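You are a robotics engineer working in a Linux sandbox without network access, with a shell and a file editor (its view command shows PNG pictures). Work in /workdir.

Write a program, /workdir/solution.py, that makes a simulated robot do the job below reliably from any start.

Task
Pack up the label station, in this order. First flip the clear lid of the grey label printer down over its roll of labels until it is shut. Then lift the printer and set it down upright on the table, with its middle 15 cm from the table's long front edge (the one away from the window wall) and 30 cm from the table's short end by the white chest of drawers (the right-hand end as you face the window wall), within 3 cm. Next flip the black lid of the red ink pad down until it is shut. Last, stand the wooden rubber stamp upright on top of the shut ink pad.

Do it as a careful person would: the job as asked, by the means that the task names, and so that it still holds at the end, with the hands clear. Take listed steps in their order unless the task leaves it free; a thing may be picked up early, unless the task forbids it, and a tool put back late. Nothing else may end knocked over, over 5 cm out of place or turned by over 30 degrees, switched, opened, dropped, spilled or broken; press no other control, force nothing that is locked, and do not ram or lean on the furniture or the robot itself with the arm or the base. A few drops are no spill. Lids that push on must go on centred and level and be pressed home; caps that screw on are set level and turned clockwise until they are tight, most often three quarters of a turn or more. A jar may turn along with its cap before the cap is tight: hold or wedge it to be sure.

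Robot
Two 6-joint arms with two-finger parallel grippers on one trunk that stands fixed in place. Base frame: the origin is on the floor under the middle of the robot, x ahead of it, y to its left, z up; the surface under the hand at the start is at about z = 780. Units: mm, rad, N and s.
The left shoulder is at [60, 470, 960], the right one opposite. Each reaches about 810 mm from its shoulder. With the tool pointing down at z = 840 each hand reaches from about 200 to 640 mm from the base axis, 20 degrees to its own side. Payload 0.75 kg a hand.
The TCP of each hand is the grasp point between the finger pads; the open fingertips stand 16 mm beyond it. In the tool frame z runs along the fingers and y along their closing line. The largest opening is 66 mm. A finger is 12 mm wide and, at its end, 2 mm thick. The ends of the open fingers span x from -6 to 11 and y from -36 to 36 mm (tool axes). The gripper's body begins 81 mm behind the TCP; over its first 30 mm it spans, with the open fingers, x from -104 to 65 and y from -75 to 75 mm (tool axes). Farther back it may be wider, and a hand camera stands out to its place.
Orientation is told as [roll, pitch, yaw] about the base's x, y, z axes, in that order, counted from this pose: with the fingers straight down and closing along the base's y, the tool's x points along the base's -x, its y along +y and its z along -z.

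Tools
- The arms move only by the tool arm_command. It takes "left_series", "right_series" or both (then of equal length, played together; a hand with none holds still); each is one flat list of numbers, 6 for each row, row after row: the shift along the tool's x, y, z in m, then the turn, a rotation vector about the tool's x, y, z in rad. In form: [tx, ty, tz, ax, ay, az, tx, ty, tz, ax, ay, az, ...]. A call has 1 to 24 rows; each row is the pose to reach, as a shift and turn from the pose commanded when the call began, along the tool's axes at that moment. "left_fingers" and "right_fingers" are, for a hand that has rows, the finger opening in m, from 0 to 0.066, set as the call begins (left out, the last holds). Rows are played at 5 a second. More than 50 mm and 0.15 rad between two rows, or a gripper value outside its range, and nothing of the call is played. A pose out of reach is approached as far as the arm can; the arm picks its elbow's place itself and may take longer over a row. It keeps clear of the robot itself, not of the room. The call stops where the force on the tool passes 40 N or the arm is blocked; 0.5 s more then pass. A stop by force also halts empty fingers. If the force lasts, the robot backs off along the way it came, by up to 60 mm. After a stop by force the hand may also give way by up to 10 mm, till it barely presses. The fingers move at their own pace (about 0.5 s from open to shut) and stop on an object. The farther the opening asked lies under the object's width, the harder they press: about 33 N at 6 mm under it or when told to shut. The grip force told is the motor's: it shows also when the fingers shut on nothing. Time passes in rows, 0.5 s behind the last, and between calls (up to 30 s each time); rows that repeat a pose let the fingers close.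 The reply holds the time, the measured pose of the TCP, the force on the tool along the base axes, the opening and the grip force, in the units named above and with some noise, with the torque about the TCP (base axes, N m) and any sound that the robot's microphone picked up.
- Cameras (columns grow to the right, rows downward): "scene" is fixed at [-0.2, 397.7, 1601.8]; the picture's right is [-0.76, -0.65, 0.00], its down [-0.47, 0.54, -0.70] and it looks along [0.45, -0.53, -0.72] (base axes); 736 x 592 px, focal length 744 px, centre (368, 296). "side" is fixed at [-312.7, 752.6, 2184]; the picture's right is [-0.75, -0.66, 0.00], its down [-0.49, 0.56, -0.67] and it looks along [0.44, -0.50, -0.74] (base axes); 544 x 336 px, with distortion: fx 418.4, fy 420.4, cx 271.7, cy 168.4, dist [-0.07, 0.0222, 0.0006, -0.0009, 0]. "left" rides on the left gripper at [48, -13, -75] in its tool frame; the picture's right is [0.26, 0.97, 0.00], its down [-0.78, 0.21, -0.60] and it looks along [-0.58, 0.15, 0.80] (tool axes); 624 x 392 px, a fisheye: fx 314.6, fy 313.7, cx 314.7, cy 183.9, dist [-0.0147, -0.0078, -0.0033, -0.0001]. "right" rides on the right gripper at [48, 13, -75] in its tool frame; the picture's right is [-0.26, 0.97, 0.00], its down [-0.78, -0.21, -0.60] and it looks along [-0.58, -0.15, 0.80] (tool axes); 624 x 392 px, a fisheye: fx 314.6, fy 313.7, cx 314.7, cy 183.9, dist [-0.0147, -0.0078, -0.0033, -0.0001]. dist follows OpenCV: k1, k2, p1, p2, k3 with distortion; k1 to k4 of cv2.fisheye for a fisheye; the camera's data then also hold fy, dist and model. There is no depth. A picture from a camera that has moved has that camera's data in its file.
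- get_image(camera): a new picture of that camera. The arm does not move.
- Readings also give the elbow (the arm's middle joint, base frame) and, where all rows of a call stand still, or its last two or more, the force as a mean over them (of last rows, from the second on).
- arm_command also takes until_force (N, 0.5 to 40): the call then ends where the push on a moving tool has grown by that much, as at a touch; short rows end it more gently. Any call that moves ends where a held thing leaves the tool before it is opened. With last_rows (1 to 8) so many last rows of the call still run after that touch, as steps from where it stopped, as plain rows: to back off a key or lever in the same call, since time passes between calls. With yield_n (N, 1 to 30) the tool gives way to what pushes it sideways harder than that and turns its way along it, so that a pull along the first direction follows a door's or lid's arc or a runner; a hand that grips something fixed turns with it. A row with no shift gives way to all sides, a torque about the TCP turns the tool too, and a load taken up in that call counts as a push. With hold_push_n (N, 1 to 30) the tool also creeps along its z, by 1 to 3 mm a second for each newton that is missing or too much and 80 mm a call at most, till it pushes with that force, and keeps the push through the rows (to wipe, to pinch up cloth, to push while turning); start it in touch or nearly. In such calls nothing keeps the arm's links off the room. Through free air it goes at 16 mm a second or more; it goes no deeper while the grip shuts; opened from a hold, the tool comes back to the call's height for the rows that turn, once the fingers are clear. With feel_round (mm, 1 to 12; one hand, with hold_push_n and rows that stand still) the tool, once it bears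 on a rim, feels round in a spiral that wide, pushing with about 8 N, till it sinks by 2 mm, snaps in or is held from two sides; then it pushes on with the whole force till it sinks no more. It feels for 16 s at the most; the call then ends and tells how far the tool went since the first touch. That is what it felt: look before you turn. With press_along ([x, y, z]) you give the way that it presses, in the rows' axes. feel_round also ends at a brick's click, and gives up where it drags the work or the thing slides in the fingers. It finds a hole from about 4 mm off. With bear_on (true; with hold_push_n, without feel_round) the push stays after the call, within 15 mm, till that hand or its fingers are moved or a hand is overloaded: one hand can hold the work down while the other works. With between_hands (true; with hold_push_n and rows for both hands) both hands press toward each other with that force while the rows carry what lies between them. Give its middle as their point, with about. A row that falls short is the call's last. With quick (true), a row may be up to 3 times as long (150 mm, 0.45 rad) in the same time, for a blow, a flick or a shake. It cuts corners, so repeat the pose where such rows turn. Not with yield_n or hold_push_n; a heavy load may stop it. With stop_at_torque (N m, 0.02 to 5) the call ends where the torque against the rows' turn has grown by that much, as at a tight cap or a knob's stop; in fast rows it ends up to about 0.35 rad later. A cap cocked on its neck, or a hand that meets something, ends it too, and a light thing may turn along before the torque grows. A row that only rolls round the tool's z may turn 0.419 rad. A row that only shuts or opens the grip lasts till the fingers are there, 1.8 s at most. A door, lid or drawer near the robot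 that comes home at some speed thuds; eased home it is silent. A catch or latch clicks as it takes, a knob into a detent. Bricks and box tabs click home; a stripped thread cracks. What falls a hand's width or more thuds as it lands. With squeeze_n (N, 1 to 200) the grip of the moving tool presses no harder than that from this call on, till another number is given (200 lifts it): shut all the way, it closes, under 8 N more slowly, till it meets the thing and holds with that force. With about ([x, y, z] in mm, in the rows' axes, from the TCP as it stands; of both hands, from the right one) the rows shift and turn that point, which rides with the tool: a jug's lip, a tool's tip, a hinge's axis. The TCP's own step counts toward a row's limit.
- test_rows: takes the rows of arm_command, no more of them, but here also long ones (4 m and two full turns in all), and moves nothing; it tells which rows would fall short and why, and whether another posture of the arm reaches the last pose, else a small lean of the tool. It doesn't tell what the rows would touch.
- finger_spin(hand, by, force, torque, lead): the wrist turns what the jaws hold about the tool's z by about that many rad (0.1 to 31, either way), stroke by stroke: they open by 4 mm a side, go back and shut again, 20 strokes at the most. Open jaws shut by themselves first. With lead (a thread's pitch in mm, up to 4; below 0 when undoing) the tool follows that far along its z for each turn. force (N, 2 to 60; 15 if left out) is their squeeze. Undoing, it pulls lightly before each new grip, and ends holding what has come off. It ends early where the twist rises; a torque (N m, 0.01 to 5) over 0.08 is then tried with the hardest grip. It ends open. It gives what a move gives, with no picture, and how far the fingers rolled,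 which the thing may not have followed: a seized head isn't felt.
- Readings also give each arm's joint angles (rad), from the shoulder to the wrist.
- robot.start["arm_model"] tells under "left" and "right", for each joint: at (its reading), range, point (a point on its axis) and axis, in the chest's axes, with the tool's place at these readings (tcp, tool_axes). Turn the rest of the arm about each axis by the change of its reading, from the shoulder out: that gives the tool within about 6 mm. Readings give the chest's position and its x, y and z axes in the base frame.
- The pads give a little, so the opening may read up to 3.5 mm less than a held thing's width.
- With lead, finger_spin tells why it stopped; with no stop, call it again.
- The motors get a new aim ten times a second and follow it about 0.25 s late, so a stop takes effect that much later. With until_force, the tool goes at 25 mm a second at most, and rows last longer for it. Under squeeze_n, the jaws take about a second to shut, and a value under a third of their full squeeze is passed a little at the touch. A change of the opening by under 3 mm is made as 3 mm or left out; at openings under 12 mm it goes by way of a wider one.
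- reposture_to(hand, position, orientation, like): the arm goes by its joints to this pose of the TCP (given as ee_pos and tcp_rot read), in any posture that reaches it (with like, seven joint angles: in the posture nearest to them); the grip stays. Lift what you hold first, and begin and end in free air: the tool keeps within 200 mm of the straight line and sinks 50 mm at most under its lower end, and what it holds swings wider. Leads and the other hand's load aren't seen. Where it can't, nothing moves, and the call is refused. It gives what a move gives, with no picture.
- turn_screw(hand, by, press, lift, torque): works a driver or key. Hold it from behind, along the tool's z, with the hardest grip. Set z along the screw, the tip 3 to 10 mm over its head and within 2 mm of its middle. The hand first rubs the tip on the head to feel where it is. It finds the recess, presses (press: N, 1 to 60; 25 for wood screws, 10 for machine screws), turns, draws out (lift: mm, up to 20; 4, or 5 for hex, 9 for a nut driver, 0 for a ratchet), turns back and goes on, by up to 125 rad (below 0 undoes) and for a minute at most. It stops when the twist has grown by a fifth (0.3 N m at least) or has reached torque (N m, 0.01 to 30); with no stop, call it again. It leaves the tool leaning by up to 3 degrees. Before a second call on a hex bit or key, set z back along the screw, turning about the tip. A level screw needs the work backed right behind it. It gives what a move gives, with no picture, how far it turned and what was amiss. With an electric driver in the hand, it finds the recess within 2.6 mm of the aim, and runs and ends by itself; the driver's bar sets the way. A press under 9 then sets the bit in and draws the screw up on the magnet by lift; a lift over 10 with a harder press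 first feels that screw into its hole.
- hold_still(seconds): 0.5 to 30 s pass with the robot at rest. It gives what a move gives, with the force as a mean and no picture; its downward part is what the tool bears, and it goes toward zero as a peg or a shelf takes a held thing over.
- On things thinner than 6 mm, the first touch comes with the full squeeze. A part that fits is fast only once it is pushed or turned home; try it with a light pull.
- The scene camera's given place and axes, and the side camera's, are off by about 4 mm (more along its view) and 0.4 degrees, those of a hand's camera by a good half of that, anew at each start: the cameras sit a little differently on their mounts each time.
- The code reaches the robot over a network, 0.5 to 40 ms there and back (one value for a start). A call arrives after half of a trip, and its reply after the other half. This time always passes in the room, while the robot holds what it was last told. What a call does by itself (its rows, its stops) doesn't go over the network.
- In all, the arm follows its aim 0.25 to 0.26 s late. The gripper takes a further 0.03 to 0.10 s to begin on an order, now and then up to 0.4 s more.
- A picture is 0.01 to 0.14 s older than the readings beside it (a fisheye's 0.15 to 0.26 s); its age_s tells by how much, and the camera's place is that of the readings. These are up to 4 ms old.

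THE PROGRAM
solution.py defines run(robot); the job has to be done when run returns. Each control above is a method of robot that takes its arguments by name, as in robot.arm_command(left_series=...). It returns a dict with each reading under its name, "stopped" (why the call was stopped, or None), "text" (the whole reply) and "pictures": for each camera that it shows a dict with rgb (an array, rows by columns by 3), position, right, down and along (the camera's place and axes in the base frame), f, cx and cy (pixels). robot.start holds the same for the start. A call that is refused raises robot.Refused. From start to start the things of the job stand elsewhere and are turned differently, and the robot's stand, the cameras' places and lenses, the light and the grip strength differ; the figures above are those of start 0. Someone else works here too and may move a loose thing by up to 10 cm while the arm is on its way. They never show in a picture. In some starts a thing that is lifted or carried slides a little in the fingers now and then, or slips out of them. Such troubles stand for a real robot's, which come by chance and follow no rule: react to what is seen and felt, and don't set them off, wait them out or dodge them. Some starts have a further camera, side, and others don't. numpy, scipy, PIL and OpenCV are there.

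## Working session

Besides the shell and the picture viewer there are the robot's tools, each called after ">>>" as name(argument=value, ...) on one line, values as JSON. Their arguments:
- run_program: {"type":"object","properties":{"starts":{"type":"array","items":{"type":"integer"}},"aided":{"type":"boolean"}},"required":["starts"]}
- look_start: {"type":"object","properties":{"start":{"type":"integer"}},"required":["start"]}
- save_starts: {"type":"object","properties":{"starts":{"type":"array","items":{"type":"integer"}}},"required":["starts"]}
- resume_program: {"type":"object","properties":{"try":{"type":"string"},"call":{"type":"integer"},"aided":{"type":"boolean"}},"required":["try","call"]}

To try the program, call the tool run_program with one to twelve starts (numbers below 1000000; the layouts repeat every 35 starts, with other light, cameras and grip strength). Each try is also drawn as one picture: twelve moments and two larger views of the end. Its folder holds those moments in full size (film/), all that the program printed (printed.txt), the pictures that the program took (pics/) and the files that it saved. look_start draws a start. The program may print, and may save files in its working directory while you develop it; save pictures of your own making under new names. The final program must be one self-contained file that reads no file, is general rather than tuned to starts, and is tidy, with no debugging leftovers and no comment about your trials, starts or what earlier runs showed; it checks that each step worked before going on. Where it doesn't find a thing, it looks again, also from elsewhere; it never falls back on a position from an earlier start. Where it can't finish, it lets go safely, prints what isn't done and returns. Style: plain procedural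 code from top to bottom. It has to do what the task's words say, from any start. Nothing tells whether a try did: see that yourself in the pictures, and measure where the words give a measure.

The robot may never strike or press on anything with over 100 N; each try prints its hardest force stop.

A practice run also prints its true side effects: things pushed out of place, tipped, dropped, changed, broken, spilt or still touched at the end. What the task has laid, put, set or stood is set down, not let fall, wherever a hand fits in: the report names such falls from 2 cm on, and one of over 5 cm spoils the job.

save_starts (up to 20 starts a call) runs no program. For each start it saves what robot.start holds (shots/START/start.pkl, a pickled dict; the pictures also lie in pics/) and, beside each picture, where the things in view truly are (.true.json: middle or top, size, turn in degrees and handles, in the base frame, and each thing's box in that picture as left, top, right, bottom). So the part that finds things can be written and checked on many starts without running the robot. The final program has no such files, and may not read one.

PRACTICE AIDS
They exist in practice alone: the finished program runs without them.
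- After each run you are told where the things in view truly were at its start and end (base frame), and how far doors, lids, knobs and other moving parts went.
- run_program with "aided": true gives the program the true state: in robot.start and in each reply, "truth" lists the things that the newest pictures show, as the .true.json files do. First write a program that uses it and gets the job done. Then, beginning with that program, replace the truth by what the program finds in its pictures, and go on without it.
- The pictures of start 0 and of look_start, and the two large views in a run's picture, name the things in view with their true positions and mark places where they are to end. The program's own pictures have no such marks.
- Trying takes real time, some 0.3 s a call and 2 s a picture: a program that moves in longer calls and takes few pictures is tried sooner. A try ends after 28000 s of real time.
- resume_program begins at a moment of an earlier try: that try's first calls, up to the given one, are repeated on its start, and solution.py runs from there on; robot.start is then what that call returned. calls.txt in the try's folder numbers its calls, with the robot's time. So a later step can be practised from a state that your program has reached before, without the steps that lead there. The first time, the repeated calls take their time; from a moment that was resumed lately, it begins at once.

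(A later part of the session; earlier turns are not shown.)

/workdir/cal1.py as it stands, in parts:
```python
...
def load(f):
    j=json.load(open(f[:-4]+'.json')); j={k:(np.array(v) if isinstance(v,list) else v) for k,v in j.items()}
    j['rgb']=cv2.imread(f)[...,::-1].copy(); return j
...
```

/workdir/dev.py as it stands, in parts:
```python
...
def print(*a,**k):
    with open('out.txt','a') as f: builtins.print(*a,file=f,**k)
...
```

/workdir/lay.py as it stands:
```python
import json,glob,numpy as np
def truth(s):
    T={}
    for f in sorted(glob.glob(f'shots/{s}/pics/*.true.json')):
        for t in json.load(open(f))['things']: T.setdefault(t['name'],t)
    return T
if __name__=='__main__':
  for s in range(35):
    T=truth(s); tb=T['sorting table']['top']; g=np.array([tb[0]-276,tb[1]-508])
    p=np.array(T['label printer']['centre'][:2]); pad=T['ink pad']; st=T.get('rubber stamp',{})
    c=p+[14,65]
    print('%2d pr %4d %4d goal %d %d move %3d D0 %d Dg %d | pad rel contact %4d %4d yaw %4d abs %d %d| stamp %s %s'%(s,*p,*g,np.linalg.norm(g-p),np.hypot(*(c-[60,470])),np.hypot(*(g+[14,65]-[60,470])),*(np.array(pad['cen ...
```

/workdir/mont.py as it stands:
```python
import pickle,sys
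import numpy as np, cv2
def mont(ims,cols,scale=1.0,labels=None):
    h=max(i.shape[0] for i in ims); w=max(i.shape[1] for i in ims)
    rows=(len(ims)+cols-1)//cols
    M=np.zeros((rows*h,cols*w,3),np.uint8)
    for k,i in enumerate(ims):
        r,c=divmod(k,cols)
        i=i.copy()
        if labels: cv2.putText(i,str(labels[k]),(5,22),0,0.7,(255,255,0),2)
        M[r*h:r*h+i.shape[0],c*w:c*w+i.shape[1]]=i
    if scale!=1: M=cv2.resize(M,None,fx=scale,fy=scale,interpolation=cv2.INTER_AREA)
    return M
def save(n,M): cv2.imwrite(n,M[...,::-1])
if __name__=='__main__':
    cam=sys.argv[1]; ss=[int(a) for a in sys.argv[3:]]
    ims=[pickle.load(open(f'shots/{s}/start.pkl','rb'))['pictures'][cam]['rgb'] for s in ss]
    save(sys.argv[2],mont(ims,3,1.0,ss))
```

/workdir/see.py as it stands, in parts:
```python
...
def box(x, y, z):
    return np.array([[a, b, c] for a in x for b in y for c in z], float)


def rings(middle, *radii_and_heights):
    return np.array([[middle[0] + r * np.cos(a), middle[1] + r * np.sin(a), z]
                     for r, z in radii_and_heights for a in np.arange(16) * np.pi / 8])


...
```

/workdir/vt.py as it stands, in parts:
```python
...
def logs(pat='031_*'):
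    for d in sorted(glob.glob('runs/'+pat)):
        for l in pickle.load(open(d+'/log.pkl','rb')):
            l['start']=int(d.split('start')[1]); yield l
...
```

```bash
cd /workdir; cat see.py
```

```text
# ---------------------------------------------------------------- seeing

PATCH = 160


def box(x, y, z):
    return np.array([[a, b, c] for a in x for b in y for c in z], float)


def rings(middle, *radii_and_heights):
    return np.array([[middle[0] + r * np.cos(a), middle[1] + r * np.sin(a), z]
                     for r, z in radii_and_heights for a in np.arange(16) * np.pi / 8])


def pad_model(lid_angle):
    lid = (box((-54, 54), (-35.5, 37), (9.5, 15.5)) - PAD_HINGE) @ turn([-np.radians(lid_angle), 0, 0]).T + PAD_HINGE
    parts = [('black', box((-54, 54), (-34, 34), (1, 8))), ('red', box((-50, 50), (-31, 31), (11,))), ('black', lid)]
    if lid_angle == 0:
        return dict(parts=parts[::2], mark=('black', (0, 0, 15), 30), reach=105,
                    around=[('not black', box((-72, 72), (-52, 52), (0, 15)))])
    return dict(parts=parts, mark=('red', (0, 0, 11), 20), reach=125, around=[])


# A model lists convex coloured parts in the thing's own frame, whose origin is on the table;
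# its mark is the colour, place and size of the spot by which it is first picked out.
PAD_HINGE = np.array([0.0, 37.0, 8.0])
PRINTER = dict(mark=('green', (-48, -40, 80), 8), reach=85, around=[], parts=[
    ('navy', box((-25.5, -10), (-24, 23.5), (76,))),
    ('green', rings((-48, -40), (10.5, 76), (10.5, 80.5))),
    ('red', box((-58.5, -36.5), (33.5, 46.5), (76, 83.5))),
    ('green', box((-20, -0.5), (-56, -35.5), (76, 86))),
    ('green', box((-22, -17), (-56, -35.5), (76, 100)))])
STAMP = dict(mark=('orange', (0, 0, 35), 12), reach=75,
             around=[('not orange', rings((0, 0), (42, 0), (42, 18), (24, 80)))], parts=[
    ('orange', box((-31, 31), (-16, 16), (3, 18))),
    ('orange', rings((0, 0), (9, 18), (7, 40))),
    ('orange', rings((0, 0), (7, 38), (15, 55), (16, 62), (14, 70), (8, 76), (1, 78)))])


def pixels(picture, points):
    """Where points of the base frame show in a picture."""
    d = (points - picture['position']) @ np.array([picture['right'], picture['down'], picture['along']]).T
    flat = d[..., :2] / np.maximum(d[..., 2:], 1e-3)
    r = np.linalg.norm(flat, axis=-1, keepdims=True) + 1e-9
    k = picture.get('dist')
    if picture.get('model') == 'fisheye':
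        a = np.arctan(r)
        flat = flat * a / r * np.polyval(np.r_[k[::-1], 1], a * a)
    elif k is not None:
        flat = flat * np.polyval([k[4], k[1], k[0], 1], np.minimum(r * r, 2))
    return flat * [picture['f'], picture.get('fy', picture['f'])] + [picture['cx'], picture['cy']]


def sample(layer, where):
    where = np.clip(where, -10, 2000).astype(np.float32)
    return cv2.remap(layer, where[..., 0], where[..., 1], cv2.INTER_LINEAR)


def plane(xs, ys, z):
    return np.stack(np.broadcast_arrays(xs[:, None], ys[None, :], z), axis=-1)


def unhidden(picture, camera):
    """Ones where the picture is not covered by the robot's own arms or fingers."""
    mask = np.ones(picture['rgb'].shape[:2], np.float32)
    if camera in HANDS:
        mask[:] = np.hypot(*(np.indices(mask.shape) - np.array([picture['cy'], picture['cx']])[:, None, None])) < 315
        for outline in FINGER_OUTLINES:
            outline = np.array(outline)
            cv2.fillPoly(mask, [outline if camera == 'right' else outline * [-1, 1] + [629, 0]], 0)
    return mask


FINGER_OUTLINES = ([(218, 130), (236, 165), (206, 392), (0, 392), (0, 235), (90, 215)],
                   [(402, 84), (500, 98), (624, 132), (624, 392), (505, 392), (404, 125)])


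def ramp(value, middle, width):
    return np.clip((value - middle) / width, -1, 1)


def read_colours(picture, camera):
    """Adds maps from -1 to 1 of how much each pixel has each colour, judged against the wood near it."""
    R, G, B = np.log(cv2.GaussianBlur(picture['rgb'].astype(np.float32), (0, 0), 0.7) + 6).transpose(2, 0, 1)
    tone = np.stack([R - G, R - B, (R + G + B) / 3], axis=-1)
    free = unhidden(picture, camera)
    table = pixels(picture, plane(np.arange(300, 620, 4.), np.arange(-520, 520, 4.), TABLE_Z))
    spots = sample(tone, table)[sample(free, table) > 0.99]
    spots = spots[(np.abs(spots[:, 0] - 0.05) < 0.2) & (np.abs(spots[:, 1] - 0.25) < 0.4) & (spots[:, 2] > 3.5)]
    if len(spots) < 50:
        return None
    usual = near = np.median(spots[spots[:, 1] >= np.percentile(spots[:, 1], 30)], axis=0)
    wide = lambda layer: cv2.blur(cv2.blur(layer, (61, 61)), (61, 61))
    for _ in range(2):
        redder, warmer, lighter = (tone - near).transpose(2, 0, 1)
        black = np.clip(-warmer / 0.28, -0.5, 1) - lighter / 0.8 - 1.1
        wood = (free * (black < -0.2) * (np.abs(redder) < 0.11) * (np.abs(warmer + 0.05) < 0.23)).astype(np.float32)
        near = (wide(tone * wood[..., None]) + 0.02 * usual) / (wide(wood)[..., None] + 0.02)
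    redder, warmer, lighter = (tone - near).transpose(2, 0, 1)
    black = np.clip(-warmer / 0.28, -0.5, 1) - lighter / 0.8 - 1.1
    red = ramp(redder, 0.5, 0.15)
    colours = {
        'red': red,
        'green': ramp(G - np.maximum(R, B), 0.15, 0.1),
        'orange': np.minimum.reduce([ramp(redder + warmer, 0.27, 0.12), ramp(warmer - redder, 0, 0.06), -red]),
        'black': np.minimum.reduce([ramp(black, 0, 0.3), ramp(warmer - redder, -0.48, 0.08), -red]),
        'navy': np.minimum.reduce([ramp(black, 0.4, 0.4), -ramp(redder, 0.1, 0.1), -ramp(G - B, 0.15, 0.1)]),
        'wood': 2 * wood - 1}
    colours['not black'] = -colours['black']
    colours['not orange'] = -colours['orange']
    return dict(picture, camera=camera, free=free, tone=tone,
                colours={c: (m * free).astype(np.float32) for c, m in colours.items()})


def close_up(picture, middle, reach):
    """The colour maps around a point, resampled as a plain pinhole camera would show them."""
    along = middle - picture['position']
    right = unit(np.cross(picture['down'], along))
    axes = np.array([right, unit(np.cross(along, right)), unit(along)])
    f = PATCH / 2 * np.linalg.norm(along) / reach
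    grid = (np.arange(PATCH) - PATCH / 2) / f
    where = pixels(picture, picture['position'] + plane(grid, grid, 1.0).swapaxes(0, 1) @ axes)
    layers = np.stack([np.zeros((PATCH, PATCH))] + [sample(m, where) for m in picture['colours'].values()], axis=-1)
    return dict(position=picture['position'], axes=axes, f=f, layers=layers.astype(np.float32).ravel(), where=where,
                labels={c: k for k, c in enumerate(picture['colours'], 1)}, first=np.arange(PATCH ** 2) * layers.shape[-1])


def draw(patch, parts, frame):
    labels = np.zeros((PATCH, PATCH), np.uint8)
    to_camera, origin = patch['axes'] @ frame[1], patch['axes'] @ (frame[0] - patch['position'])
    for colour, corners in parts:
        d = corners @ to_camera.T + origin
        flat = (d[:, :2] / np.maximum(d[:, 2:], 10) * patch['f'] + PATCH / 2) * 16
        cv2.fillConvexPoly(labels, cv2.convexHull(flat.astype(np.int32)), patch['labels'][colour], shift=4)
    return labels.ravel()


def match(patch, parts, frame):
    return float(patch['layers'][patch['first'] + draw(patch, parts, frame)].sum())


def climb(score, start, steps, rounds=14, seed=0):
    """Search around start for the highest score, with a cloud of trials that shrinks onto the best."""
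    rng = np.random.default_rng(seed)
    mean, spread = np.array(start, float), np.diag(np.array(steps, float) ** 2)
    for _ in range(rounds):
        trials = rng.multivariate_normal(mean, spread, 8 * len(mean) + 6)
        best = trials[np.argsort([-score(t) for t in trials])[:len(mean) + 2]]
        spread = 0.55 * spread + 0.45 * (best - mean).T @ (best - mean) / len(best) * 0.8
        mean = best.mean(axis=0)
    return mean, score(mean)


def frame_of(place):
    return np.array([place[0], place[1], TABLE_Z]), yaw_turn(place[2])


def candidates(picture, model):
    """The points of the work area that look most like the model's mark."""
    colour, point, size = model['mark']
    spots = plane(np.arange(170, 680, 3.0), np.arange(-480, 560, 3.0), TABLE_Z + point[2])
    seen = np.maximum(sample(picture['colours'][colour], pixels(picture, spots)), 0)
    spot = cv2.GaussianBlur(seen, (0, 0), size / 3) - cv2.GaussianBlur(seen, (0, 0), size * 0.6)
    peaks = (spot == cv2.dilate(spot, np.ones((7, 7)))) & (spot > 0.02)
    return spots[peaks][np.argsort(-spot[peaks])[:5]]


def quality(patch, model, frame):
    """Mean agreement of a model's colours with the picture; hidden parts count as none."""
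    parts = model['around'] + model['parts']
    labels = draw(patch, parts, frame)
    values = patch['layers'][patch['first'] + labels]
    shares = [(values[labels == k].sum(), (labels == k).sum()) for k in {patch['labels'][c] for c, _ in parts}]
    weights = np.sqrt([n for _, n in shares])
    return float(sum(v / max(n, 1) * w for (v, n), w in zip(shares, weights)) / max(weights.sum(), 1))


def find(picture, model):
    """The best place (x, y, yaw) for a model on the table, and how well it fits there."""
    parts, mark = model['parts'], np.array(model['mark'][1], float)
    trials = []
    for spot in candidates(picture, model):
        patch = close_up(picture, spot, model['reach'] + 50)
        size = 0.8 * model['mark'][2]
        for yaw in range(-180, 180, 15):
            around = [np.r_[(spot - yaw_turn(yaw) @ (mark + [0, shift, 0]))[:2], yaw] for shift in (-size, 0, size)]
            trials.append(max(((quality(patch, model, frame_of(p)), p, patch) for p in around), key=lambda t: t[0]))
    found = []
    for _, place, patch in sorted(trials, key=lambda t: -t[0])[:5]:
        place, _ = climb(lambda p: match(patch, parts, frame_of(p)), place, (6, 6, 6), 9)
        found.append((quality(patch, model, frame_of(place)), place))
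    fit, place = max(found, key=lambda t: t[0], default=(-1, None))
    return place, fit


def refine(picture, model, place):
    """The model's frame as this camera sees it. A hand's camera is not quite where it is read,
    so for it the frame may also lean and stand off the table."""
    parts = model['parts']
    middle = np.mean([p.mean(axis=0) for _, p in parts], axis=0)
    origin, axes = frame_of(place)
    centre = origin + axes @ middle
    ray = (centre - picture['position']) / (centre - picture['position'])[2]
    patch = close_up(picture, centre, model['reach'])
    free = 6 if picture['camera'] in HANDS else 3

    def frame(v):
        v = np.r_[v, 0, 0, 0]
        R = turn(np.radians([v[4], v[5], 0])) @ yaw_turn(place[2] + v[2])
        return centre + [v[0], v[1], 0] + v[3] * ray - R @ middle, R
    doubt = np.array([np.inf, np.inf, np.inf, 12, 3.5, 3.5])[:free]
    v, _ = climb(lambda v: match(patch, parts, frame(v)) - PRIOR * np.sum((v / doubt) ** 2),
                 np.zeros(free), (2, 2, 2, 6, 2.5, 2.5)[:free], 4 * free)
    return frame(v), quality(patch, model, frame(v))
PRIOR=5
```

```bash
cd /workdir; cat dbg.py; echo ------; cat t4.py; echo ------; cat t5.py; echo ------; cat t6.py; echo -----; cat carry.py | head -60; cat o.sh
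```

```text
import pickle, builtins
import numpy as np
np.set_printoptions(precision=1,suppress=True,linewidth=200)
def dprint(*a,**k):
    with open('out.txt','a') as f: builtins.print(*a,file=f,**k)
def fmt(v,w=4,p=0): return ' '.join('%*.*f'%(w,p,x) for x in v)
def dev_reply(r):
    extra=[l for l in r['text'].split('\n') if not l.startswith(('left_','right_','time','chest','left joints','right joints','truth','stops so far'))]
    if extra: dprint('  >>',[l[:150] for l in extra])
def snap(c='scene'):
    return note(STATE['robot'].get_image(camera=c))
def truth(n): return STATE['T'][n]
def b3(tag='',pic=True):
    o='%-6s'%tag
    for h in HANDS:
        o+=' %s z%4.0f d%3.0f e%s |F|%2.0f lag%s;'%(h[0].upper(),measured(h)[0][2],stretch(h,*measured(h)),fmt(-shortfall(h),3),np.linalg.norm(STATE['reading'][h+'_ft_force']),fmt(1000*lag(h)[[1,2]],3))
        o+=' w%.1f g%.0f;'%(STATE['reading'][h+'_grip_width'],STATE['reading'][h+'_gripper_force'])
    o+=' f '+fmt(squeeze_force(),3)
    if pic:
        o+=pose_text()
    dprint(o)

def pose_text():
    T={t['name']:t for t in snap().get('truth',[])}
    t=truth('label printer'); c=np.array(t['centre'])
    y=[T[n]['axis'] for n in ('printer lid','printer power switch') if n in T]
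    x=-np.array(T['printer lid latch']['axis']) if 'printer lid latch' in T else None
    o=' P %s yaw %d tilt %d'%(fmt(c),t['yaw']+90,t['tilt'])
    if y and x is not None:
        y=np.array(y[0]); R=np.c_[x,y,np.cross(x,y)]
        o+=' FL,FR,RL,RR '+fmt([(c+R@[a,b,-40])[2]-780 for a,b in((-81,65),(-81,-65),(109,65),(109,-65))],3)
    return o
------
def tplace():
    snap(); t=truth('label printer'); return np.array([*t['centre'][:2],t['yaw']+90.])
def r1(tag,pic=True):
    h='right'
    dprint('%-6s tip %s d%3.0f e%s F%s lag%s w%.1f g%.0f'%(tag,fmt(measured(h)[0]),stretch(h,*measured(h)),fmt(-shortfall(h),3),fmt(STATE['reading'][h+'_ft_force'],3),fmt(1000*lag(h),3),STATE['reading'][h+'_grip_width'],STATE['reading'][h+'_gripper_force']),pose_text() if pic else '')
def run(robot):
    begin(robot)
    p=tplace(); R=aim(p[2],80); H='right'
    at=lambda x,y,z: on_table(p,[x,y,z])
    swing_to(H,at(-20,0,190),R)
    move({H:[(at(-20,0,115),R)]},fingers={H:66},hold=2); r1('above',0); snap(H)
    correct(H,shortfall(H),1)
    move({H:[(at(-16,0,100),R),(at(-14,0,84),R)]},step=8,hold=1); r1('down',0); snap(H)
    move({H:[(at(-5,0,84),R)]},step=3,hold=1); r1('in'); snap(H)
    move({H:[(at(-5,0,84),R)]},fingers={H:0},hold=4); r1('shut'); snap(H)
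    for z in (88,94,100,106,112,118):
        if move({H:[(at(-5,0,z),R)]},step=3,loads={H:(0,0,-8.5)}): break
        r1('up%d'%z)
    snap(H)
    tb=truth('sorting table')['top']; g=np.array([tb[0]-276-7,tb[1]-508,0.])
    for s in (0.25,0.5,0.75,1):
        if move({H:[(on_table(p+s*(g-p),[-5,0,118]),R)]},step=8,loads={H:(0,0,-8.5)}): break
        r1('go')
    p=g
    for z,w in ((106,1),(96,1),(90,0.5),(84,0)):
        move({H:[(at(-5,0,z),R)]},step=3,loads={H:(0,0,-8.5*w)}); r1('down')
    move({H:[(at(-5,0,84),R)]},fingers={H:62},hold=3); r1('open')
    move({H:[(at(-12,0,100),R),(at(-20,0,180),R)]},step=15); r1('off')
------
def tplace():
    snap(); t=truth('label printer'); return np.array([*t['centre'][:2],t['yaw']+90.])
def r1(tag,pic=True):
    h='right'
    dprint('%-6s tip %s d%3.0f e%s F%s lag%s w%.1f g%.0f'%(tag,fmt(measured(h)[0]),stretch(h,*measured(h)),fmt(-shortfall(h),3),fmt(STATE['reading'][h+'_ft_force'],3),fmt(1000*lag(h),3),STATE['reading'][h+'_grip_width'],STATE['reading'][h+'_gripper_force']),pose_text() if pic else '')
def shut(place):
    at = lambda *offset: on_table(place, HINGE + offset)
    sweep, press = aim(68 + place[2], 42), aim(50 + place[2], 55)
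    swing_to('right', at(40, -150, 170), sweep)
    arc = [at(88 * -np.cos(a) + 40 * np.sin(a), -35, 88 * np.sin(a) + 40 * np.cos(a) + 5)
           for a in np.radians([100, 85, 70, 55, 40, 25, 10])]
    move({'right': [(at(90, -100, 80), sweep), (at(90, -35, 80), sweep)]}, fingers={'right': 0})
    move({'right': [(p, sweep) for p in arc] + [(at(-88, -15, 52), press)]}, step=15)
    r1('swept',0); snap(); dprint(truth('printer lid')['now'],STATE['heard'])
    for z,f in ((42,0),(38,0),(36,3),(36,6),(36,9),(36,12),(36,15)):
        move({'right': [(at(-88, -15, z), press)]}, step=6, loads={'right': (0, 0, f)})
        r1('pr%d'%f,0); snap(); dprint(truth('printer lid')['now'],STATE['heard'])
        if 'click' in STATE['heard']: break
    move({'right': [(at(-88, -15, 70), press), (at(-120, -15, 110), press)]})
def run(robot):
    begin(robot)
    swing_to('left',np.array([330,330,1040.]),aim(-30,80))
    shut(tplace())
    p=tplace(); R=aim(p[2],55); H='right'
    at=lambda x,y,z: on_table(p,[x,y,z])
    swing_to(H,at(-20,0,170),R)
    move({H:[(at(-10,3,115),R)]},fingers={H:66},hold=2); r1('above',0); snap(H)
    correct(H,shortfall(H),1)
    move({H:[(at(-7,3,100),R),(at(-4,3,88),R)]},step=5,hold=1); r1('down',0); snap(H)
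    move({H:[(at(-3,0,88),R)]},fingers={H:0},hold=4); r1('shut'); snap(H)
    for z in (94,100,106,112,118,124,130):
        if move({H:[(at(-3,0,z),R)]},step=3,loads={H:(0,0,-8.5)}): break
        r1('up%d'%z)
    snap(H)
    for z,w in ((106,1),(96,1),(90,0.5),(88,0)):
        move({H:[(at(-3,0,z),R)]},step=3,loads={H:(0,0,-8.5*w)})
    move({H:[(at(-3,0,88),R)]},fingers={H:62},hold=3); r1('open')
    move({H:[(at(-12,0,110),R),(at(-20,0,180),R)]},step=15); r1('off')
------
import json
def tplace(n='label printer',d=90.):
    snap(); t=truth(n); return np.array([*t['centre'][:2],t['yaw']+d])
LOG=[]
def shot(h,tag):
    note(STATE['robot'].hold_still(seconds=0.5)); r=STATE['reading']
    snap(); p=snap(h)['pictures'][h]
    LOG.append(dict(tag=tag,hand=h,pic=p,truth=dict(STATE['T']),tool=measured(h),q=joints(h),width=r[h+'_grip_width']))
def fixed(tag):
    for c in STATE['robot'].start['pictures']:
        if c not in HANDS:
            p=snap(c)['pictures'][c]; LOG.append(dict(tag=tag,hand=c,pic=p,truth=dict(STATE['T'])))
def shut(place):
    at = lambda *offset: on_table(place, HINGE + offset)
    sweep, press = aim(68 + place[2], 42), aim(50 + place[2], 55)
    swing_to('right', at(40, -150, 170), sweep)
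    arc = [at(88 * -np.cos(a) + 40 * np.sin(a), -35, 88 * np.sin(a) + 40 * np.cos(a) + 5)
           for a in np.radians([100, 85, 70, 55, 40, 25, 10])]
    move({'right': [(at(90, -100, 80), sweep), (at(90, -35, 80), sweep)]}, fingers={'right': 0})
    move({'right': [(p, sweep) for p in arc] + [(at(-88, -15, 52), press)]}, step=15)
    for z,f in ((42,0),(38,0),(36,3),(36,6),(36,9),(36,12),(36,15)):
        move({'right': [(at(-88, -15, z), press)]}, step=6, loads={'right': (0, 0, f)})
        if 'click' in STATE['heard']: break
    move({'right': [(at(-88, -15, 70), press), (at(-120, -15, 130), press)]},fingers={'right':66})
def down(h,tip):
    az=azimuth(tip-shoulder(h))
    return next((t for t in [aim(az,p) for p in range(88,30,-2)] if stretch(h,tip,t)<535))
def run(robot):
    begin(robot)
    swing_to('left',np.array([330,400,1040.]),aim(-10,80))
    H='right'; p=tplace(); at=lambda x,y,z: on_table(p,[x,y,z])
    swing_to(H,at(-70,-110,220),down(H,at(-70,-110,220))); shot(H,'open'); fixed('open')
    shut(p); p=tplace()
    swing_to(H,at(-70,-10,170),aim(0,75)); shot(H,'tab far')
    move({H:[(at(-30,0,135),aim(0,75))]}); shot(H,'tab near')
    move({H:[(at(-30,0,135),aim(0,50))]}); shot(H,'tab near flat')
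    move({H:[(at(-60,0,160),aim(0,50))]}); shot(H,'tab far flat')
    swing_to(H,np.array([250,-560,1030.]),aim(50,90)); shot(H,'corner')
    move({H:[(np.array([330,-400,1050.]),aim(-100,90))]}); shot(H,'corner2')
    move({H:[(np.array([400,-520,1030.]),aim(0,88))]}); shot(H,'corner3'); fixed('shut')
    H='left'; p=tplace('ink pad',0); c=at(0,0,0); out=unit((c-shoulder(H))*[1,1,0])
    t=c-70*out+170*UP; swing_to(H,t,down(H,t)); shot(H,'pad far')
    t=c-30*out+120*UP; move({H:[(t,down(H,t))]}); shot(H,'pad near')
    R=down(H,c+40*out+20*UP)
    move({H:[(at(0,80,125),R)]},fingers={H:0}); move({H:[(at(0,80,62),R)]},step=20)
    for v,z in ((55,62),(42,62),(30,62),(15,58),(0,48),(-10,35),(-15,22),(-15,14)):
        move({H:[(at(0,v,z),R)]},step=6); snap(); dprint(v,z,truth('ink pad lid')['now'],truth('ink pad')['centre'],truth('ink pad')['yaw'],truth('ink pad')['tilt'],STATE['heard'])
    move({H:[(at(0,-15,60),R)]},step=20); t=c-70*out+170*UP;  move({H:[(t,down(H,t))]},fingers={H:66}); shot(H,'padshut far')
    t=c-30*out+90*UP; move({H:[(t,down(H,t))]}); shot(H,'padshut near'); move({H:[(t+80*UP,down(H,t+80*UP))]})
    p=tplace('rubber stamp',0); c=at(0,0,0); out=unit((c-shoulder(H))*[1,1,0])
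    t=c-50*out+170*UP; move({H:[(t,down(H,t))]}); shot(H,'stamp far')
    t=c-10*out+110*UP; move({H:[(t,down(H,t))]}); shot(H,'stamp near')
    move({H:[(t+80*UP,down(H,t+80*UP))]}); swing_to('left',np.array([330,480,1040.]),aim(0,80)); fixed('end')
    pickle.dump(LOG,open('log.pkl','wb'))
-----


# ---------------------------------------------------------------- the printer

# Printer frame: origin on the table under its middle, x from the label tray to the lid's hinge.
HINGE = np.array([110.0, 0.0, 63.0])
CORNER = {'left': np.array([-81.0, 65.0, 54.0]), 'right': np.array([109.0, -65.0, 42.0])}
OPENING = {'left': 38.0, 'right': 50.0}
OUTWARD = {'left': -1, 'right': 1}
SQUEEZE = 13.0
HALF_WEIGHT = 4.5
LIFT = {'left': 42.0, 'right': 35.0}


def on_table(place, point):
    """A point given in a thing's own frame, for its place (x, y, yaw)."""
    return np.array([place[0], place[1], TABLE_Z]) + yaw_turn(place[2]) @ point


def shut_printer_lid(place):
    R = yaw_turn(place[2])
    at = lambda *offset: on_table(place, HINGE + offset)
    sweep, press = aim(68 + place[2], 42), aim(50 + place[2], 55)
    swing_to('right', at(40, -150, 170), sweep)
    arc = [at(88 * -np.cos(a) + 40 * np.sin(a), -35, 88 * np.sin(a) + 40 * np.cos(a) + 5)
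           for a in np.radians([100, 85, 70, 55, 40, 25, 10])]
    move({'right': [(at(90, -100, 80), sweep), (at(90, -35, 80), sweep)]}, fingers={'right': 0})
    move({'right': [(p, sweep) for p in arc] + [(at(-88, -15, 52), press)]}, step=15)
    move({'right': [(at(-88, -15, 36), press)]}, step=6, loads={'right': (0, 0, 15)}, hold=2)
    clicked = 'click' in STATE['heard']
    move({'right': [(at(-88, -15, 70), press), (at(-88, -110, 130), press)]})
    return clicked


def corner_tool(hand, tip, yaw):
    """How a hand stands on its corner of the printer: steep where it can, flatter far out."""
    if hand == 'left':
        tools = [aim(azimuth(tip - shoulder(hand)) + 21, pitch, 45 + yaw) for pitch in np.arange(54, 17, -0.25)]
    else:
        tools = [aim(az + yaw, 40, 22 + yaw) for az in np.arange(110, 99, -0.25)]
    return next((t for t in tools if stretch(hand, tip, t) < 530), tools[-1])


def corner_tips(place):
    """Midpoints between the open fingertips when these bear on both faces of a corner."""
    tips = {}
    for h, closing in (('left', 45), ('right', 22)):
        inward = heading(closing)[:2] * [-1, 1] * OUTWARD[h] * OPENING[h] / 2
        tips[h] = on_table(place, CORNER[h] + np.r_[inward, 0])
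    return tips


def squeeze_force():
    """The level force on the right hand, from how far it twists the two waists."""
    rows = [OUTWARD[h] * forward(h, joints(h))[2][:2, 0] for h in HANDS]
    return np.linalg.solve(rows, [STIFFNESS[0] * lag(h)[0] for h in HANDS])


def level_line(tips):
    return unit((tips['right'] - tips['left']) * [1, 1, 0])
#!/bin/bash
d=$(ls -d runs/* | tail -1); [ -n "$1" ] && d=$(ls -d runs/$(printf %03d $1)_*)
echo $d; grep -v "ik short" $d/out.txt | cut -c1-${2:-220}
```

View /workdir/start0/pics/000_scene.png

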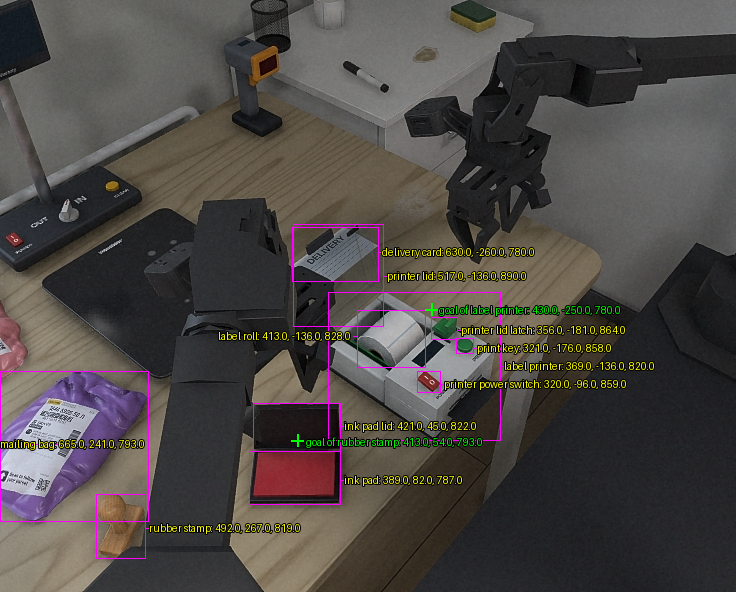

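```bash
cd /workdir; python3 lay.py; cat vt.py; cat ev2.py; cat pm2.py; cat pm.py
```

```text
 0 pr  369 -136 goal 430 -250 move 129 D0 630 Dg 759 | pad rel contact    6  153 yaw -139 abs 389 82| stamp [492.0, 267.0] 118.0
 1 pr  434  -67 goal 430 -250 move 183 D0 611 Dg 759 | pad rel contact  -65  119 yaw   31 abs 383 117| stamp [522.0, 164.0] -88.0
 2 pr  411  -88 goal 380 -200 move 116 D0 613 Dg 691 | pad rel contact -102  210 yaw  -56 abs 323 187| stamp [272.0, 399.0] -124.0
 3 pr  402  -68 goal 430 -200 move 134 D0 592 Dg 716 | pad rel contact  -63  165 yaw  -36 abs 353 162| stamp [427.0, 405.0] 173.0
 4 pr  450 -220 goal 430 -301 move  83 D0 744 Dg 803 | pad rel contact  -50  196 yaw   93 abs 414 41| stamp [519.0, 235.0] -108.0
 5 pr  352   -8 goal 380 -200 move 194 D0 514 Dg 691 | pad rel contact  -90  128 yaw   28 abs 276 185| stamp [286.0, 300.0] -102.0
 6 pr  444  -71 goal 480 -251 move 183 D0 620 Dg 786 | pad rel contact   39   85 yaw  149 abs 497 79| stamp [524.0, 258.0] -112.0
 7 pr  350 -135 goal 380 -301 move 168 D0 619 Dg 781 | pad rel contact   17   83 yaw   65 abs 381 13| stamp [346.0, 360.0] 102.0
 8 pr  430 -139 goal 430 -200 move  61 D0 665 Dg 716 | pad rel contact   -6  283 yaw -128 abs 438 209| stamp [318.0, 245.0] -43.0
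 9 pr  474 -184 goal 430 -200 move  46 D0 728 Dg 716 | pad rel contact   -5  180 yaw    8 abs 483 61| stamp [466.0, 355.0] -162.0
10 pr  453  -96 goal 430 -200 move 106 D0 645 Dg 716 | pad rel contact  -83  198 yaw -158 abs 384 167| stamp [339.0, 363.0] 53.0
11 pr  316  -26 goal 380 -251 move 233 D0 508 Dg 736 | pad rel contact  -35   81 yaw -148 abs 295 120| stamp [287.0, 280.0] 30.0
12 pr  405 -125 goal 430 -251 move 128 D0 640 Dg 760 | pad rel contact  -30  252 yaw   63 abs 389 192| stamp [515.0, 308.0] -153.0
13 pr  317 -125 goal 380 -250 move 139 D0 595 Dg 735 | pad rel contact   76  126 yaw -150 abs 407 66| stamp [283.0, 319.0] -146.0
14 pr  425 -140 goal 380 -300 move 166 D0 663 Dg 780 | pad rel contact  -10  172 yaw -120 abs 429 97| stamp [356.0, 304.0] 111.0
15 pr  369 -114 goal 430 -251 move 149 D0 611 Dg 760 | pad rel contact  -45  201 yaw   22 abs 338 152| stamp [349.0, 375.0] 169.0
16 pr  415  -15 goal 480 -200 move 196 D0 559 Dg 744 | pad rel contact   28  109 yaw -121 abs 457 159| stamp [396.0, 294.0] 51.0
17 pr  432 -120 goal 430 -251 move 131 D0 651 Dg 760 | pad rel contact  -54  145 yaw  -38 abs 392 90| stamp [400.0, 367.0] 68.0
18 pr  458 -188 goal 480 -250 move  65 D0 722 Dg 785 | pad rel contact  -93  207 yaw  -89 abs 379 84| stamp [543.0, 353.0] -40.0
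19 pr  421 -147 goal 430 -250 move 103 D0 667 Dg 759 | pad rel contact    1  175 yaw -100 abs 436 93| stamp [414.0, 391.0] -75.0
20 pr  430 -128 goal 480 -300 move 179 D0 656 Dg 827 | pad rel contact   33  250 yaw  101 abs 477 187| stamp [464.0, 333.0] 74.0
21 pr  354 -124 goal 380 -250 move 128 D0 612 Dg 735 | pad rel contact    6   99 yaw   -7 abs 374 40| stamp [373.0, 358.0] -17.0
22 pr  410 -173 goal 430 -300 move 128 D0 683 Dg 802 | pad rel contact  -55  178 yaw   37 abs 369 70| stamp [319.0, 234.0] -4.0
23 pr  432 -172 goal 430 -300 move 128 D0 694 Dg 802 | pad rel contact   -6  166 yaw  -67 abs 440 59| stamp [460.0, 239.0] 94.0
24 pr  474 -114 goal 430 -200 move  96 D0 672 Dg 716 | pad rel contact  -42  143 yaw  118 abs 446 94| stamp [455.0, 241.0] -106.0
25 pr  446  -93 goal 380 -301 move 218 D0 638 Dg 781 | pad rel contact  -79   96 yaw  166 abs 381 68| stamp [270.0, 193.0] 54.0
26 pr  428 -110 goal 430 -300 move 190 D0 641 Dg 802 | pad rel contact  -74  154 yaw  175 abs 368 109| stamp [498.0, 246.0] -158.0
27 pr  451 -156 goal 430 -251 move  97 D0 691 Dg 760 | pad rel contact  -15  260 yaw   13 abs 450 169| stamp [310.0, 235.0] 102.0
28 pr  385  -97 goal 430 -200 move 112 D0 605 Dg 716 | pad rel contact  106  150 yaw   98 abs 505 118| stamp [358.0, 429.0] -134.0
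29 pr  465  -67 goal 430 -201 move 138 D0 631 Dg 717 | pad rel contact  -19  166 yaw  164 abs 460 164| stamp [329.0, 327.0] -41.0
30 pr  385 -219 goal 380 -250 move  31 D0 710 Dg 735 | pad rel contact  -24  333 yaw   62 abs 375 179| stamp [303.0, 350.0] -145.0
31 pr  311  -46 goal 380 -200 move 168 D0 523 Dg 691 | pad rel contact   33   87 yaw  171 abs 358 106| stamp [332.0, 274.0] 99.0
32 pr  383  -87 goal 430 -301 move 219 D0 596 Dg 803 | pad rel contact   45  140 yaw   12 abs 442 118| stamp [386.0, 233.0] 163.0
33 pr  402 -131 goal 430 -201 move  75 D0 643 Dg 717 | pad rel contact  -55  198 yaw   97 abs 361 132| stamp [352.0, 293.0] -98.0
34 pr  427 -103 goal 380 -301 move 203 D0 635 Dg 781 | pad rel contact  -78  162 yaw -149 abs 363 124| stamp [317.0, 255.0] -93.0
import pickle,glob,json,time
exec(open('dbg.py').read()); exec(open('arm.py').read()); exec(open('see.py').read())
from mont import *
from lay import truth as tr0
STATE.update(model=pickle.load(open('shots/0/start.pkl','rb'))['arm_model'],chest=np.array([0,0,960.]))
def logs(pat='031_*'):
    for d in sorted(glob.glob('runs/'+pat)):
        for l in pickle.load(open(d+'/log.pkl','rb')):
            l['start']=int(d.split('start')[1]); yield l
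def colour_view(p):
    c=p['colours']; o=np.full(p['rgb'].shape,128.)
    for k,col in (('wood',(200,190,150)),('black',(0,0,0)),('navy',(0,0,110)),('orange',(255,160,0)),('green',(0,255,0)),('red',(255,0,0))):
        w=np.clip(c[k],0,1)[...,None]; o=o*(1-w)+w*np.array(col)
    o[p['free']<0.5]=p['rgb'][p['free']<0.5]*2.0+60
    return np.clip(o,0,255).astype(np.uint8)

def overlay(p,model,frame,size=320):
    parts=model['parts']; mid=np.mean([q.mean(0) for _,q in parts],0)
    pa=close_up(p,frame[0]+frame[1]@mid,model['reach'])
    w=cv2.resize(pa['where'].astype(np.float32),(size,size),interpolation=cv2.INTER_LINEAR)
    im=cv2.remap(p['rgb'],w[...,0],w[...,1],cv2.INTER_CUBIC); im=(255*(im/255.)**0.7).astype(np.uint8)
    for c,q in parts:
        if c.startswith('not'): continue
        d=(q@frame[1].T+frame[0]-pa['position'])@pa['axes'].T
        f=((d[:,:2]/d[:,2:]*pa['f']+PATCH/2+0.5)*size/PATCH-0.5)*16
        cv2.polylines(im,[cv2.convexHull(f.astype(np.int32))],True,(0,255,255),1,cv2.LINE_AA,4)
    return im
def wrap(a,m=360): return (a+m/2)%m-m/2
MODELS={'label printer':(lambda:PRINTER,90,360),'ink pad':(lambda:pad_model(100),0,360),'rubber stamp':(lambda:STAMP,0,180)}
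exec(open('vt.py').read())
import sys
ims=[];names=[]
for l in logs(sys.argv[1]):
    if l['hand'] not in HANDS or l['tag'].startswith('corner'): continue
    if len(sys.argv)>2 and not any(l['tag'].startswith(k) for k in sys.argv[2].split(',')): continue
    k=l['tag'].split()[0]
    n={'open':'label printer','tab':'label printer','pad':'ink pad','padshut':'ink pad','stamp':'rubber stamp'}[k]
    m,dy,mod=MODELS[n]; m=m()
    if k=='padshut': m=pad_model(0); mod=180
    p=read_colours(l['pic'],l['hand']); pl,q0=find(p,m)
    if pl is None: print(l['start'],l['tag'],'none'); continue
    fr,q=refine(p,m,pl); t=l['truth'][n]
    yaw=azimuth(fr[1][:,0]); yaw=yaw-wrap(yaw-t['yaw']-dy,mod)
    tf=frame_of([*t['centre'][:2],yaw])
    Rw=tf[1]@fr[1].T; tip=l['tool'][0]; true_tip=tf[0]+Rw@(tip-fr[0]); cam=tf[0]+Rw@(p['position']-fr[0])
    rv=np.degrees(Rotation.from_matrix(Rw).as_rotvec())
    print('%2d %-14s q %.2f %.2f tip err %s | cam err %s | rot %s | in tool %s'%(l['start'],l['tag'],q0,q,fmt(true_tip-tip),fmt(cam-p['position']),fmt(rv,5,1),fmt(l['tool'][1].T@rv,5,1)))
    ims.append(overlay(p,m,fr,300)); names.append('%d %s'%(l['start'],l['tag']))
save('v/a.png',mont(ims[:24],6,1,names))
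import sys,glob,cv2,numpy as np
from mont import *
# pm2.py 'runglob' 'pattern' idx cols scale box
ims=[];names=[]
box=[int(a) for a in sys.argv[6].split(',')] if len(sys.argv)>6 else None
for d in sorted(glob.glob('runs/'+sys.argv[1])):
    fs=sorted(glob.glob(f'{d}/{sys.argv[2]}'))
    if sys.argv[3]!='-': fs=[fs[int(i)] for i in sys.argv[3].split(',') if -len(fs)<=int(i)<len(fs)]
    for f in fs:
        i=cv2.imread(f)[...,::-1]
        if box: i=i[box[1]:box[3],box[0]:box[2]]
        sc=float(sys.argv[5])
        ims.append(cv2.resize((255*(i/255.)**0.75).astype(np.uint8),None,fx=sc,fy=sc,interpolation=cv2.INTER_AREA if sc<1 else cv2.INTER_CUBIC)); names.append(d.split('start')[1]+' '+f.split('/')[-1][:-4])
save('v/a.png',mont(ims,int(sys.argv[4]),1,names))
import sys,glob,cv2,numpy as np
from mont import *
# pm.py run pattern out cols scale [x0 y0 x1 y1] [idx]
d=glob.glob(f'runs/{int(sys.argv[1]):03d}_*')[0]
fs=sorted(glob.glob(f'{d}/{sys.argv[2]}'))
cols=int(sys.argv[3]); sc=float(sys.argv[4])
box=[int(a) for a in sys.argv[5].split(',')] if len(sys.argv)>5 and sys.argv[5]!='-' else None
if len(sys.argv)>6: fs=[fs[int(i)] for i in sys.argv[6].split(',')]
ims=[cv2.imread(f)[...,::-1] for f in fs]
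if box: ims=[i[box[1]:box[3],box[0]:box[2]] for i in ims]
ims=[cv2.resize((255*(i/255.)**0.75).astype(np.uint8),None,fx=sc,fy=sc,interpolation=cv2.INTER_AREA if sc<1 else cv2.INTER_CUBIC) for i in ims]
save('v/a.png',mont(ims,cols,1,[f.split('/')[-1][:-4] for f in fs]))
```

```bash
cd /workdir; python3 -c "
import json
d=json.load(open('shots/0/pics/000_scene.true.json'))
for t in (d if isinstance(d,list) else d.get('things',d)): print(t)
" | cut -c1-420; ./o.sh 29 200
```

```text
{'name': 'printer lid', 'centre': [517.0, -136.0, 890.0], 'handles': [[540.0, -136.0, 946.0]], 'moves': 'turns', 'axis': [0.0, 1.0, 0.0], 'pivot': [479.0, -136.0, 843.0], 'now': 105.0, 'shut_open': [0.0, 105.0], 'box': [293, 224, 383, 326]}
{'name': 'label printer', 'centre': [369.0, -136.0, 820.0], 'size': [130.0, 218.0, 79.0], 'yaw': -90.0, 'tilt': 0, 'foot_top_z': [780.0, 859.0], 'box': [328, 292, 500, 440]}
{'name': 'sorting table', 'top': [706.0, 258.0, 780.0], 'size': [1585.0, 832.0], 'yaw': -90.0}
{'name': 'ink pad lid', 'centre': [421.0, 45.0, 822.0], 'handles': [[423.0, 43.0, 863.0]], 'moves': 'turns', 'axis': [0.76, 0.65, 0.0], 'pivot': [413.0, 54.0, 788.0], 'now': 100.3, 'shut_open': [0.0, 178.0], 'box': [253, 403, 340, 451]}
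{'name': 'rubber stamp', 'centre': [492.0, 267.0, 819.0], 'size': [62.0, 32.0, 78.0], 'yaw': 118.0, 'tilt': 0, 'foot_top_z': [780.0, 858.0], 'handles': [[492.0, 267.0, 841.0]], 'box': [96, 494, 145, 558]}
{'name': 'ink pad', 'centre': [389.0, 82.0, 787.0], 'size': [110.0, 71.0, 13.0], 'yaw': -139.0, 'tilt': 0, 'foot_top_z': [780.0, 793.0], 'box': [249, 451, 340, 504]}
{'name': 'print key', 'centre': [321.0, -176.0, 858.0], 'moves': 'slides', 'axis': [0.0, 0.0, -1.0], 'now': -0.0, 'shut_open': [0.0, 3.0], 'box': [456, 338, 473, 353]}
{'name': 'printer lid latch', 'centre': [356.0, -181.0, 864.0], 'handles': [[349.0, -181.0, 875.0]], 'moves': 'slides', 'axis': [-1.0, 0.0, 0.0], 'now': -0.0, 'shut_open': [0.0, 6.0], 'box': [431, 317, 457, 339]}
{'name': 'printer power switch', 'centre': [320.0, -96.0, 859.0], 'moves': 'turns', 'axis': [0.0, 1.0, 0.0], 'pivot': [321.0, -96.0, 857.0], 'now': -12.0, 'shut_open': [-12.0, 12.0], 'box': [417, 371, 440, 392]}
{'name': 'label roll', 'centre': [413.0, -136.0, 828.0], 'size': [72.0, 72.0, 64.0], 'yaw': 0.0, 'tilt': 90, 'foot_top_z': [786.0, 869.0], 'box': [357, 310, 425, 367]}
{'name': 'parcel scale tare button', 'centre': [655.0, -101.0, 809.0], 'handles': [[655.0, -101.0, 811.0]], 'moves': 'slides', 'axis': [0.0, 0.0, -1.0], 'now': -0.0, 'shut_open': [0.0, 2.0]}
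{'name': 'delivery card', 'centre': [630.0, -260.0, 780.0], 'size': [127.0, 76.0, 0.0], 'yaw': -90.0, 'tilt': 0, 'foot_top_z': [780.0, 780.0], 'box': [292, 227, 378, 281]}
{'name': 'mailing bag', 'centre': [665.0, 241.0, 793.0], 'size': [154.0, 216.0, 26.0], 'yaw': -164.0, 'tilt': 0, 'foot_top_z': [780.0, 806.0], 'box': [0, 371, 148, 521]}
runs/029_start12
above  tip  386 -125  894 d474 e  1   0  -1 F  4   3   6 lag -1   9  -8   2   7  -4 w66.0 g0 
down   tip  388 -124  881 d469 e -3   1  17 F -4   2  29 lag  8 -24 -12   0  34   5 w66.0 g0 
in     tip  396 -119  872 d473 e -4   6   8 F-12  -8   7 lag 14  -9   8   3  -1   6 w65.3 g0  P  405 -125  820 yaw 0 tilt 0 FL,FR,RL,RR   0   0   0   0
shut   tip  398 -123  870 d474 e -2   2   6 F-10  -9   7 lag  3  -3   6   3   4   2 w49.5 g23  P  406 -124  820 yaw 0 tilt 0 FL,FR,RL,RR   0   0   0   0
up88   tip  399 -123  872 d474 e -1   2   4 F  1   3 -16 lag  3  65  17   7   3   3 w49.5 g22  P  406 -124  821 yaw 0 tilt 1 FL,FR,RL,RR   2   2  -0  -0
up94   tip  399 -123  873 d475 e -1   2  -1 F  0   1 -22 lag  3  73  25   6  -8   4 w49.5 g22  P  406 -125  821 yaw 0 tilt 1 FL,FR,RL,RR   2   2  -0  -0
up100  tip  398 -125  877 d475 e -2   0  -3 F  2   2 -21 lag  3  70  32   4 -11   7 w49.5 g22  P  403 -127  825 yaw 0 tilt 3 FL,FR,RL,RR   8  10  -1   0
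up106  tip  398 -126  884 d477 e -2  -1  -2 F  1   2 -22 lag  3  71  32   3  -7   8 w49.7 g22  P  399 -128  831 yaw 0 tilt 6 FL,FR,RL,RR  19  22  -2   1
up112  tip  398 -125  888 d480 e -2   0  -4 F  0   1 -22 lag  3  77  25   2  -5   7 w49.7 g22  P  397 -128  836 yaw 0 tilt 9 FL,FR,RL,RR  28  31  -2   0
up118  tip  398 -125  894 d482 e -2   0  -4 F  1   2 -21 lag  3  77  26   3  -7   6 w49.7 g22  P  397 -127  842 yaw 0 tilt 10 FL,FR,RL,RR  35  38   3   6
go     tip  404 -155  895 d463 e -1   1  -3 F 16  19 -13 lag  3  74  11   1  -1   7 w49.5 g22  P  400 -158  842 yaw 1 tilt 12 FL,FR,RL,RR  38  40   0   2
go     tip  408 -187  896 d447 e -1   1  -2 F 18  16 -13 lag  2  74   3   9   7   1 w49.5 g22  P  404 -189  843 yaw 1 tilt 12 FL,FR,RL,RR  40  41   0   2
go     tip  413 -219  897 d430 e -1   1  -1 F 18  14 -13 lag  0  68   6   8   5   1 w49.5 g22  P  408 -221  844 yaw 1 tilt 12 FL,FR,RL,RR  41  42   1   3
go     tip  418 -250  897 d417 e  0   1  -1 F 18  12 -13 lag  0  66   2   5   9  -4 w49.5 g22  P  413 -253  844 yaw 1 tilt 12 FL,FR,RL,RR  41  42   1   3
down   tip  418 -250  891 d412 e -0   1   5 F  2   4  -2 lag -2  21   7  13   9 -15 w49.5 g22  P  414 -252  838 yaw 1 tilt 11 FL,FR,RL,RR  33  33  -1  -1
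down   tip  418 -250  884 d409 e -0   1   8 F -2   0   2 lag  0  12   4  13  11  -8 w49.5 g22  P  418 -251  831 yaw 1 tilt 7 FL,FR,RL,RR  21  21  -2  -2
down   tip  417 -251  873 d407 e -1   0   3 F  1   1   6 lag  1  11   1   8   9  -4 w49.5 g22  P  423 -252  820 yaw 2 tilt 0 FL,FR,RL,RR  -0  -0  -0  -0
down   tip  417 -251  872 d406 e -1   0   8 F -2   0  17 lag  3 -12  -7   0  16  -2 w49.5 g22  P  423 -252  820 yaw 2 tilt 0 FL,FR,RL,RR  -0  -0  -0  -0
open   tip  417 -250  872 d405 e -1   1   8 F -1  -1  -2 lag  3 -12  -7   0  18   0 w61.6 g0  P  423 -252  820 yaw 2 tilt 0 FL,FR,RL,RR  -0  -0  -0  -0
off    tip  402 -252  958 d431 e -1  -1  -2 F  0  -1  -9 lag -3  37  14   2  -3   3 w61.6 g0  P  423 -252  820 yaw 2 tilt 0 FL,FR,RL,RR  -0  -0  -0  -0
```

```bash
cd /workdir; python3 - <<'E'
import re
s=open('see.py').read()
a=s.index("    ('orange', box((-31, 31), (-16, 16)"); b=s.index("\n\n\ndef pixels")
s=s[:a]+"""    ('orange', box((-31, 31), (-14, 14), (4, 15))),
    ('orange', rings((0, 0), (8, 15), (6.5, 37.5))),
    ('orange', rings((0, 0), (6.5, 37.5), (14, 55), (15.5, 62), (13.5, 70), (6, 76), (1, 78)))])"""+s[b:]
s=s.replace("PRIOR * np.sum","5 * np.sum").replace("PRIOR=5\n","").replace("PRIOR=5","")
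open('see.py','w').write(s)
E
python3 ev2.py '031_*' tab,open
```

```text
 1 open           q 0.49 0.61 tip err   -2    7    4 | cam err   -8   10    2 | rot   0.7  -2.7  -6.1 | in tool   1.4  -2.4   6.1
 1 tab far        q 0.54 0.87 tip err   -8   15    7 | cam err  -11   18    3 | rot   2.5  -3.5  -5.0 | in tool  -1.2  -3.4   5.5
 1 tab near       q 0.59 0.78 tip err   -9   15    5 | cam err  -13   20    0 | rot   1.3  -4.4  -5.2 | in tool   0.1  -4.4   5.4
 1 tab near flat  q 0.54 0.73 tip err  -16   20    5 | cam err  -17   22    1 | rot   4.5  -3.1  -2.7 | in tool  -1.7  -3.1   5.0
 1 tab far flat   q 0.54 0.77 tip err  -16   21    6 | cam err  -17   21    2 | rot   5.0  -2.9  -2.3 | in tool  -2.5  -2.9   5.0
12 open           q 0.58 0.62 tip err    3   -7   -4 | cam err    2   -9   -5 | rot   1.0  -0.6   0.7 | in tool  -0.4  -1.1  -0.7
12 tab far        q 0.66 0.87 tip err    3   -1    3 | cam err    1    1    1 | rot  -1.7  -1.5   0.4 | in tool   1.5  -1.5  -0.8
12 tab near       q 0.61 0.79 tip err    3   -2    4 | cam err    0   -1    2 | rot  -1.2  -1.5   1.0 | in tool   0.9  -1.5  -1.3
12 tab near flat  q 0.40 0.62 tip err    1    1    5 | cam err   -1   -0    1 | rot  -1.2  -2.7   1.1 | in tool   0.2  -2.7  -1.6
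12 tab far flat   q 0.43 0.66 tip err    1    1    5 | cam err   -0    2    1 | rot  -1.3  -2.4   0.3 | in tool   0.9  -2.4  -1.1
16 open           q 0.48 0.63 tip err    3   -5    5 | cam err    2   -8    4 | rot   1.6  -0.9  -0.0 | in tool  -0.3  -1.8   0.0
16 tab far        q 0.48 0.82 tip err   -0    3    6 | cam err   -5    3    2 | rot  -0.2  -3.4  -0.3 | in tool   0.3  -3.4   0.3
16 tab near       q 0.53 0.78 tip err    1    2    7 | cam err   -2    1    4 | rot   0.1  -2.5   0.2 | in tool  -0.1  -2.5  -0.2
16 tab near flat  q 0.32 0.64 tip err   -4    5    9 | cam err   -7    5    3 | rot  -0.0  -3.7   0.3 | in tool  -0.2  -3.7  -0.3
16 tab far flat   q 0.33 0.64 tip err   -5    5    9 | cam err   -7    4    3 | rot   0.3  -3.5   0.5 | in tool  -0.5  -3.5  -0.2
31 open           q 0.66 0.76 tip err   -2   -1    1 | cam err    4   -2    3 | rot   2.0   4.8  -3.2 | in tool  -5.2   0.6   3.2
31 tab far        q 0.77 0.87 tip err    3   -7   -2 | cam err    9   -2    2 | rot   0.3   3.6  -4.3 | in tool   0.7   3.6   4.2
31 tab near       q 0.74 0.80 tip err    3   -7   -2 | cam err    8   -2    1 | rot  -0.0   3.0  -4.4 | in tool   1.1   3.0   4.3
31 tab near flat  q 0.59 0.61 tip err    8  -15   -4 | cam err   11  -10    1 | rot   1.7   2.5  -4.3 | in tool   1.4   2.5   4.3
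31 tab far flat   q 0.63 0.66 tip err    7  -14   -5 | cam err   10   -7   -0 | rot   0.8   2.6  -4.5 | in tool   2.3   2.6   4.0
```

```bash
cd /workdir; python3 - <<'E'
exec(open('vt.py').read())
ims=[];names=[]
for l in logs('031_start12'):
    if l['tag'] in ('open','tab near','tab near flat','corner') and l['hand']=='right':
        ims.append((255*(l['pic']['rgb']/255.)**0.75).astype(np.uint8)); names.append(l['tag'])
save('v/a.png',mont(ims,2,1,names))
E
```

```text
(no output)
```

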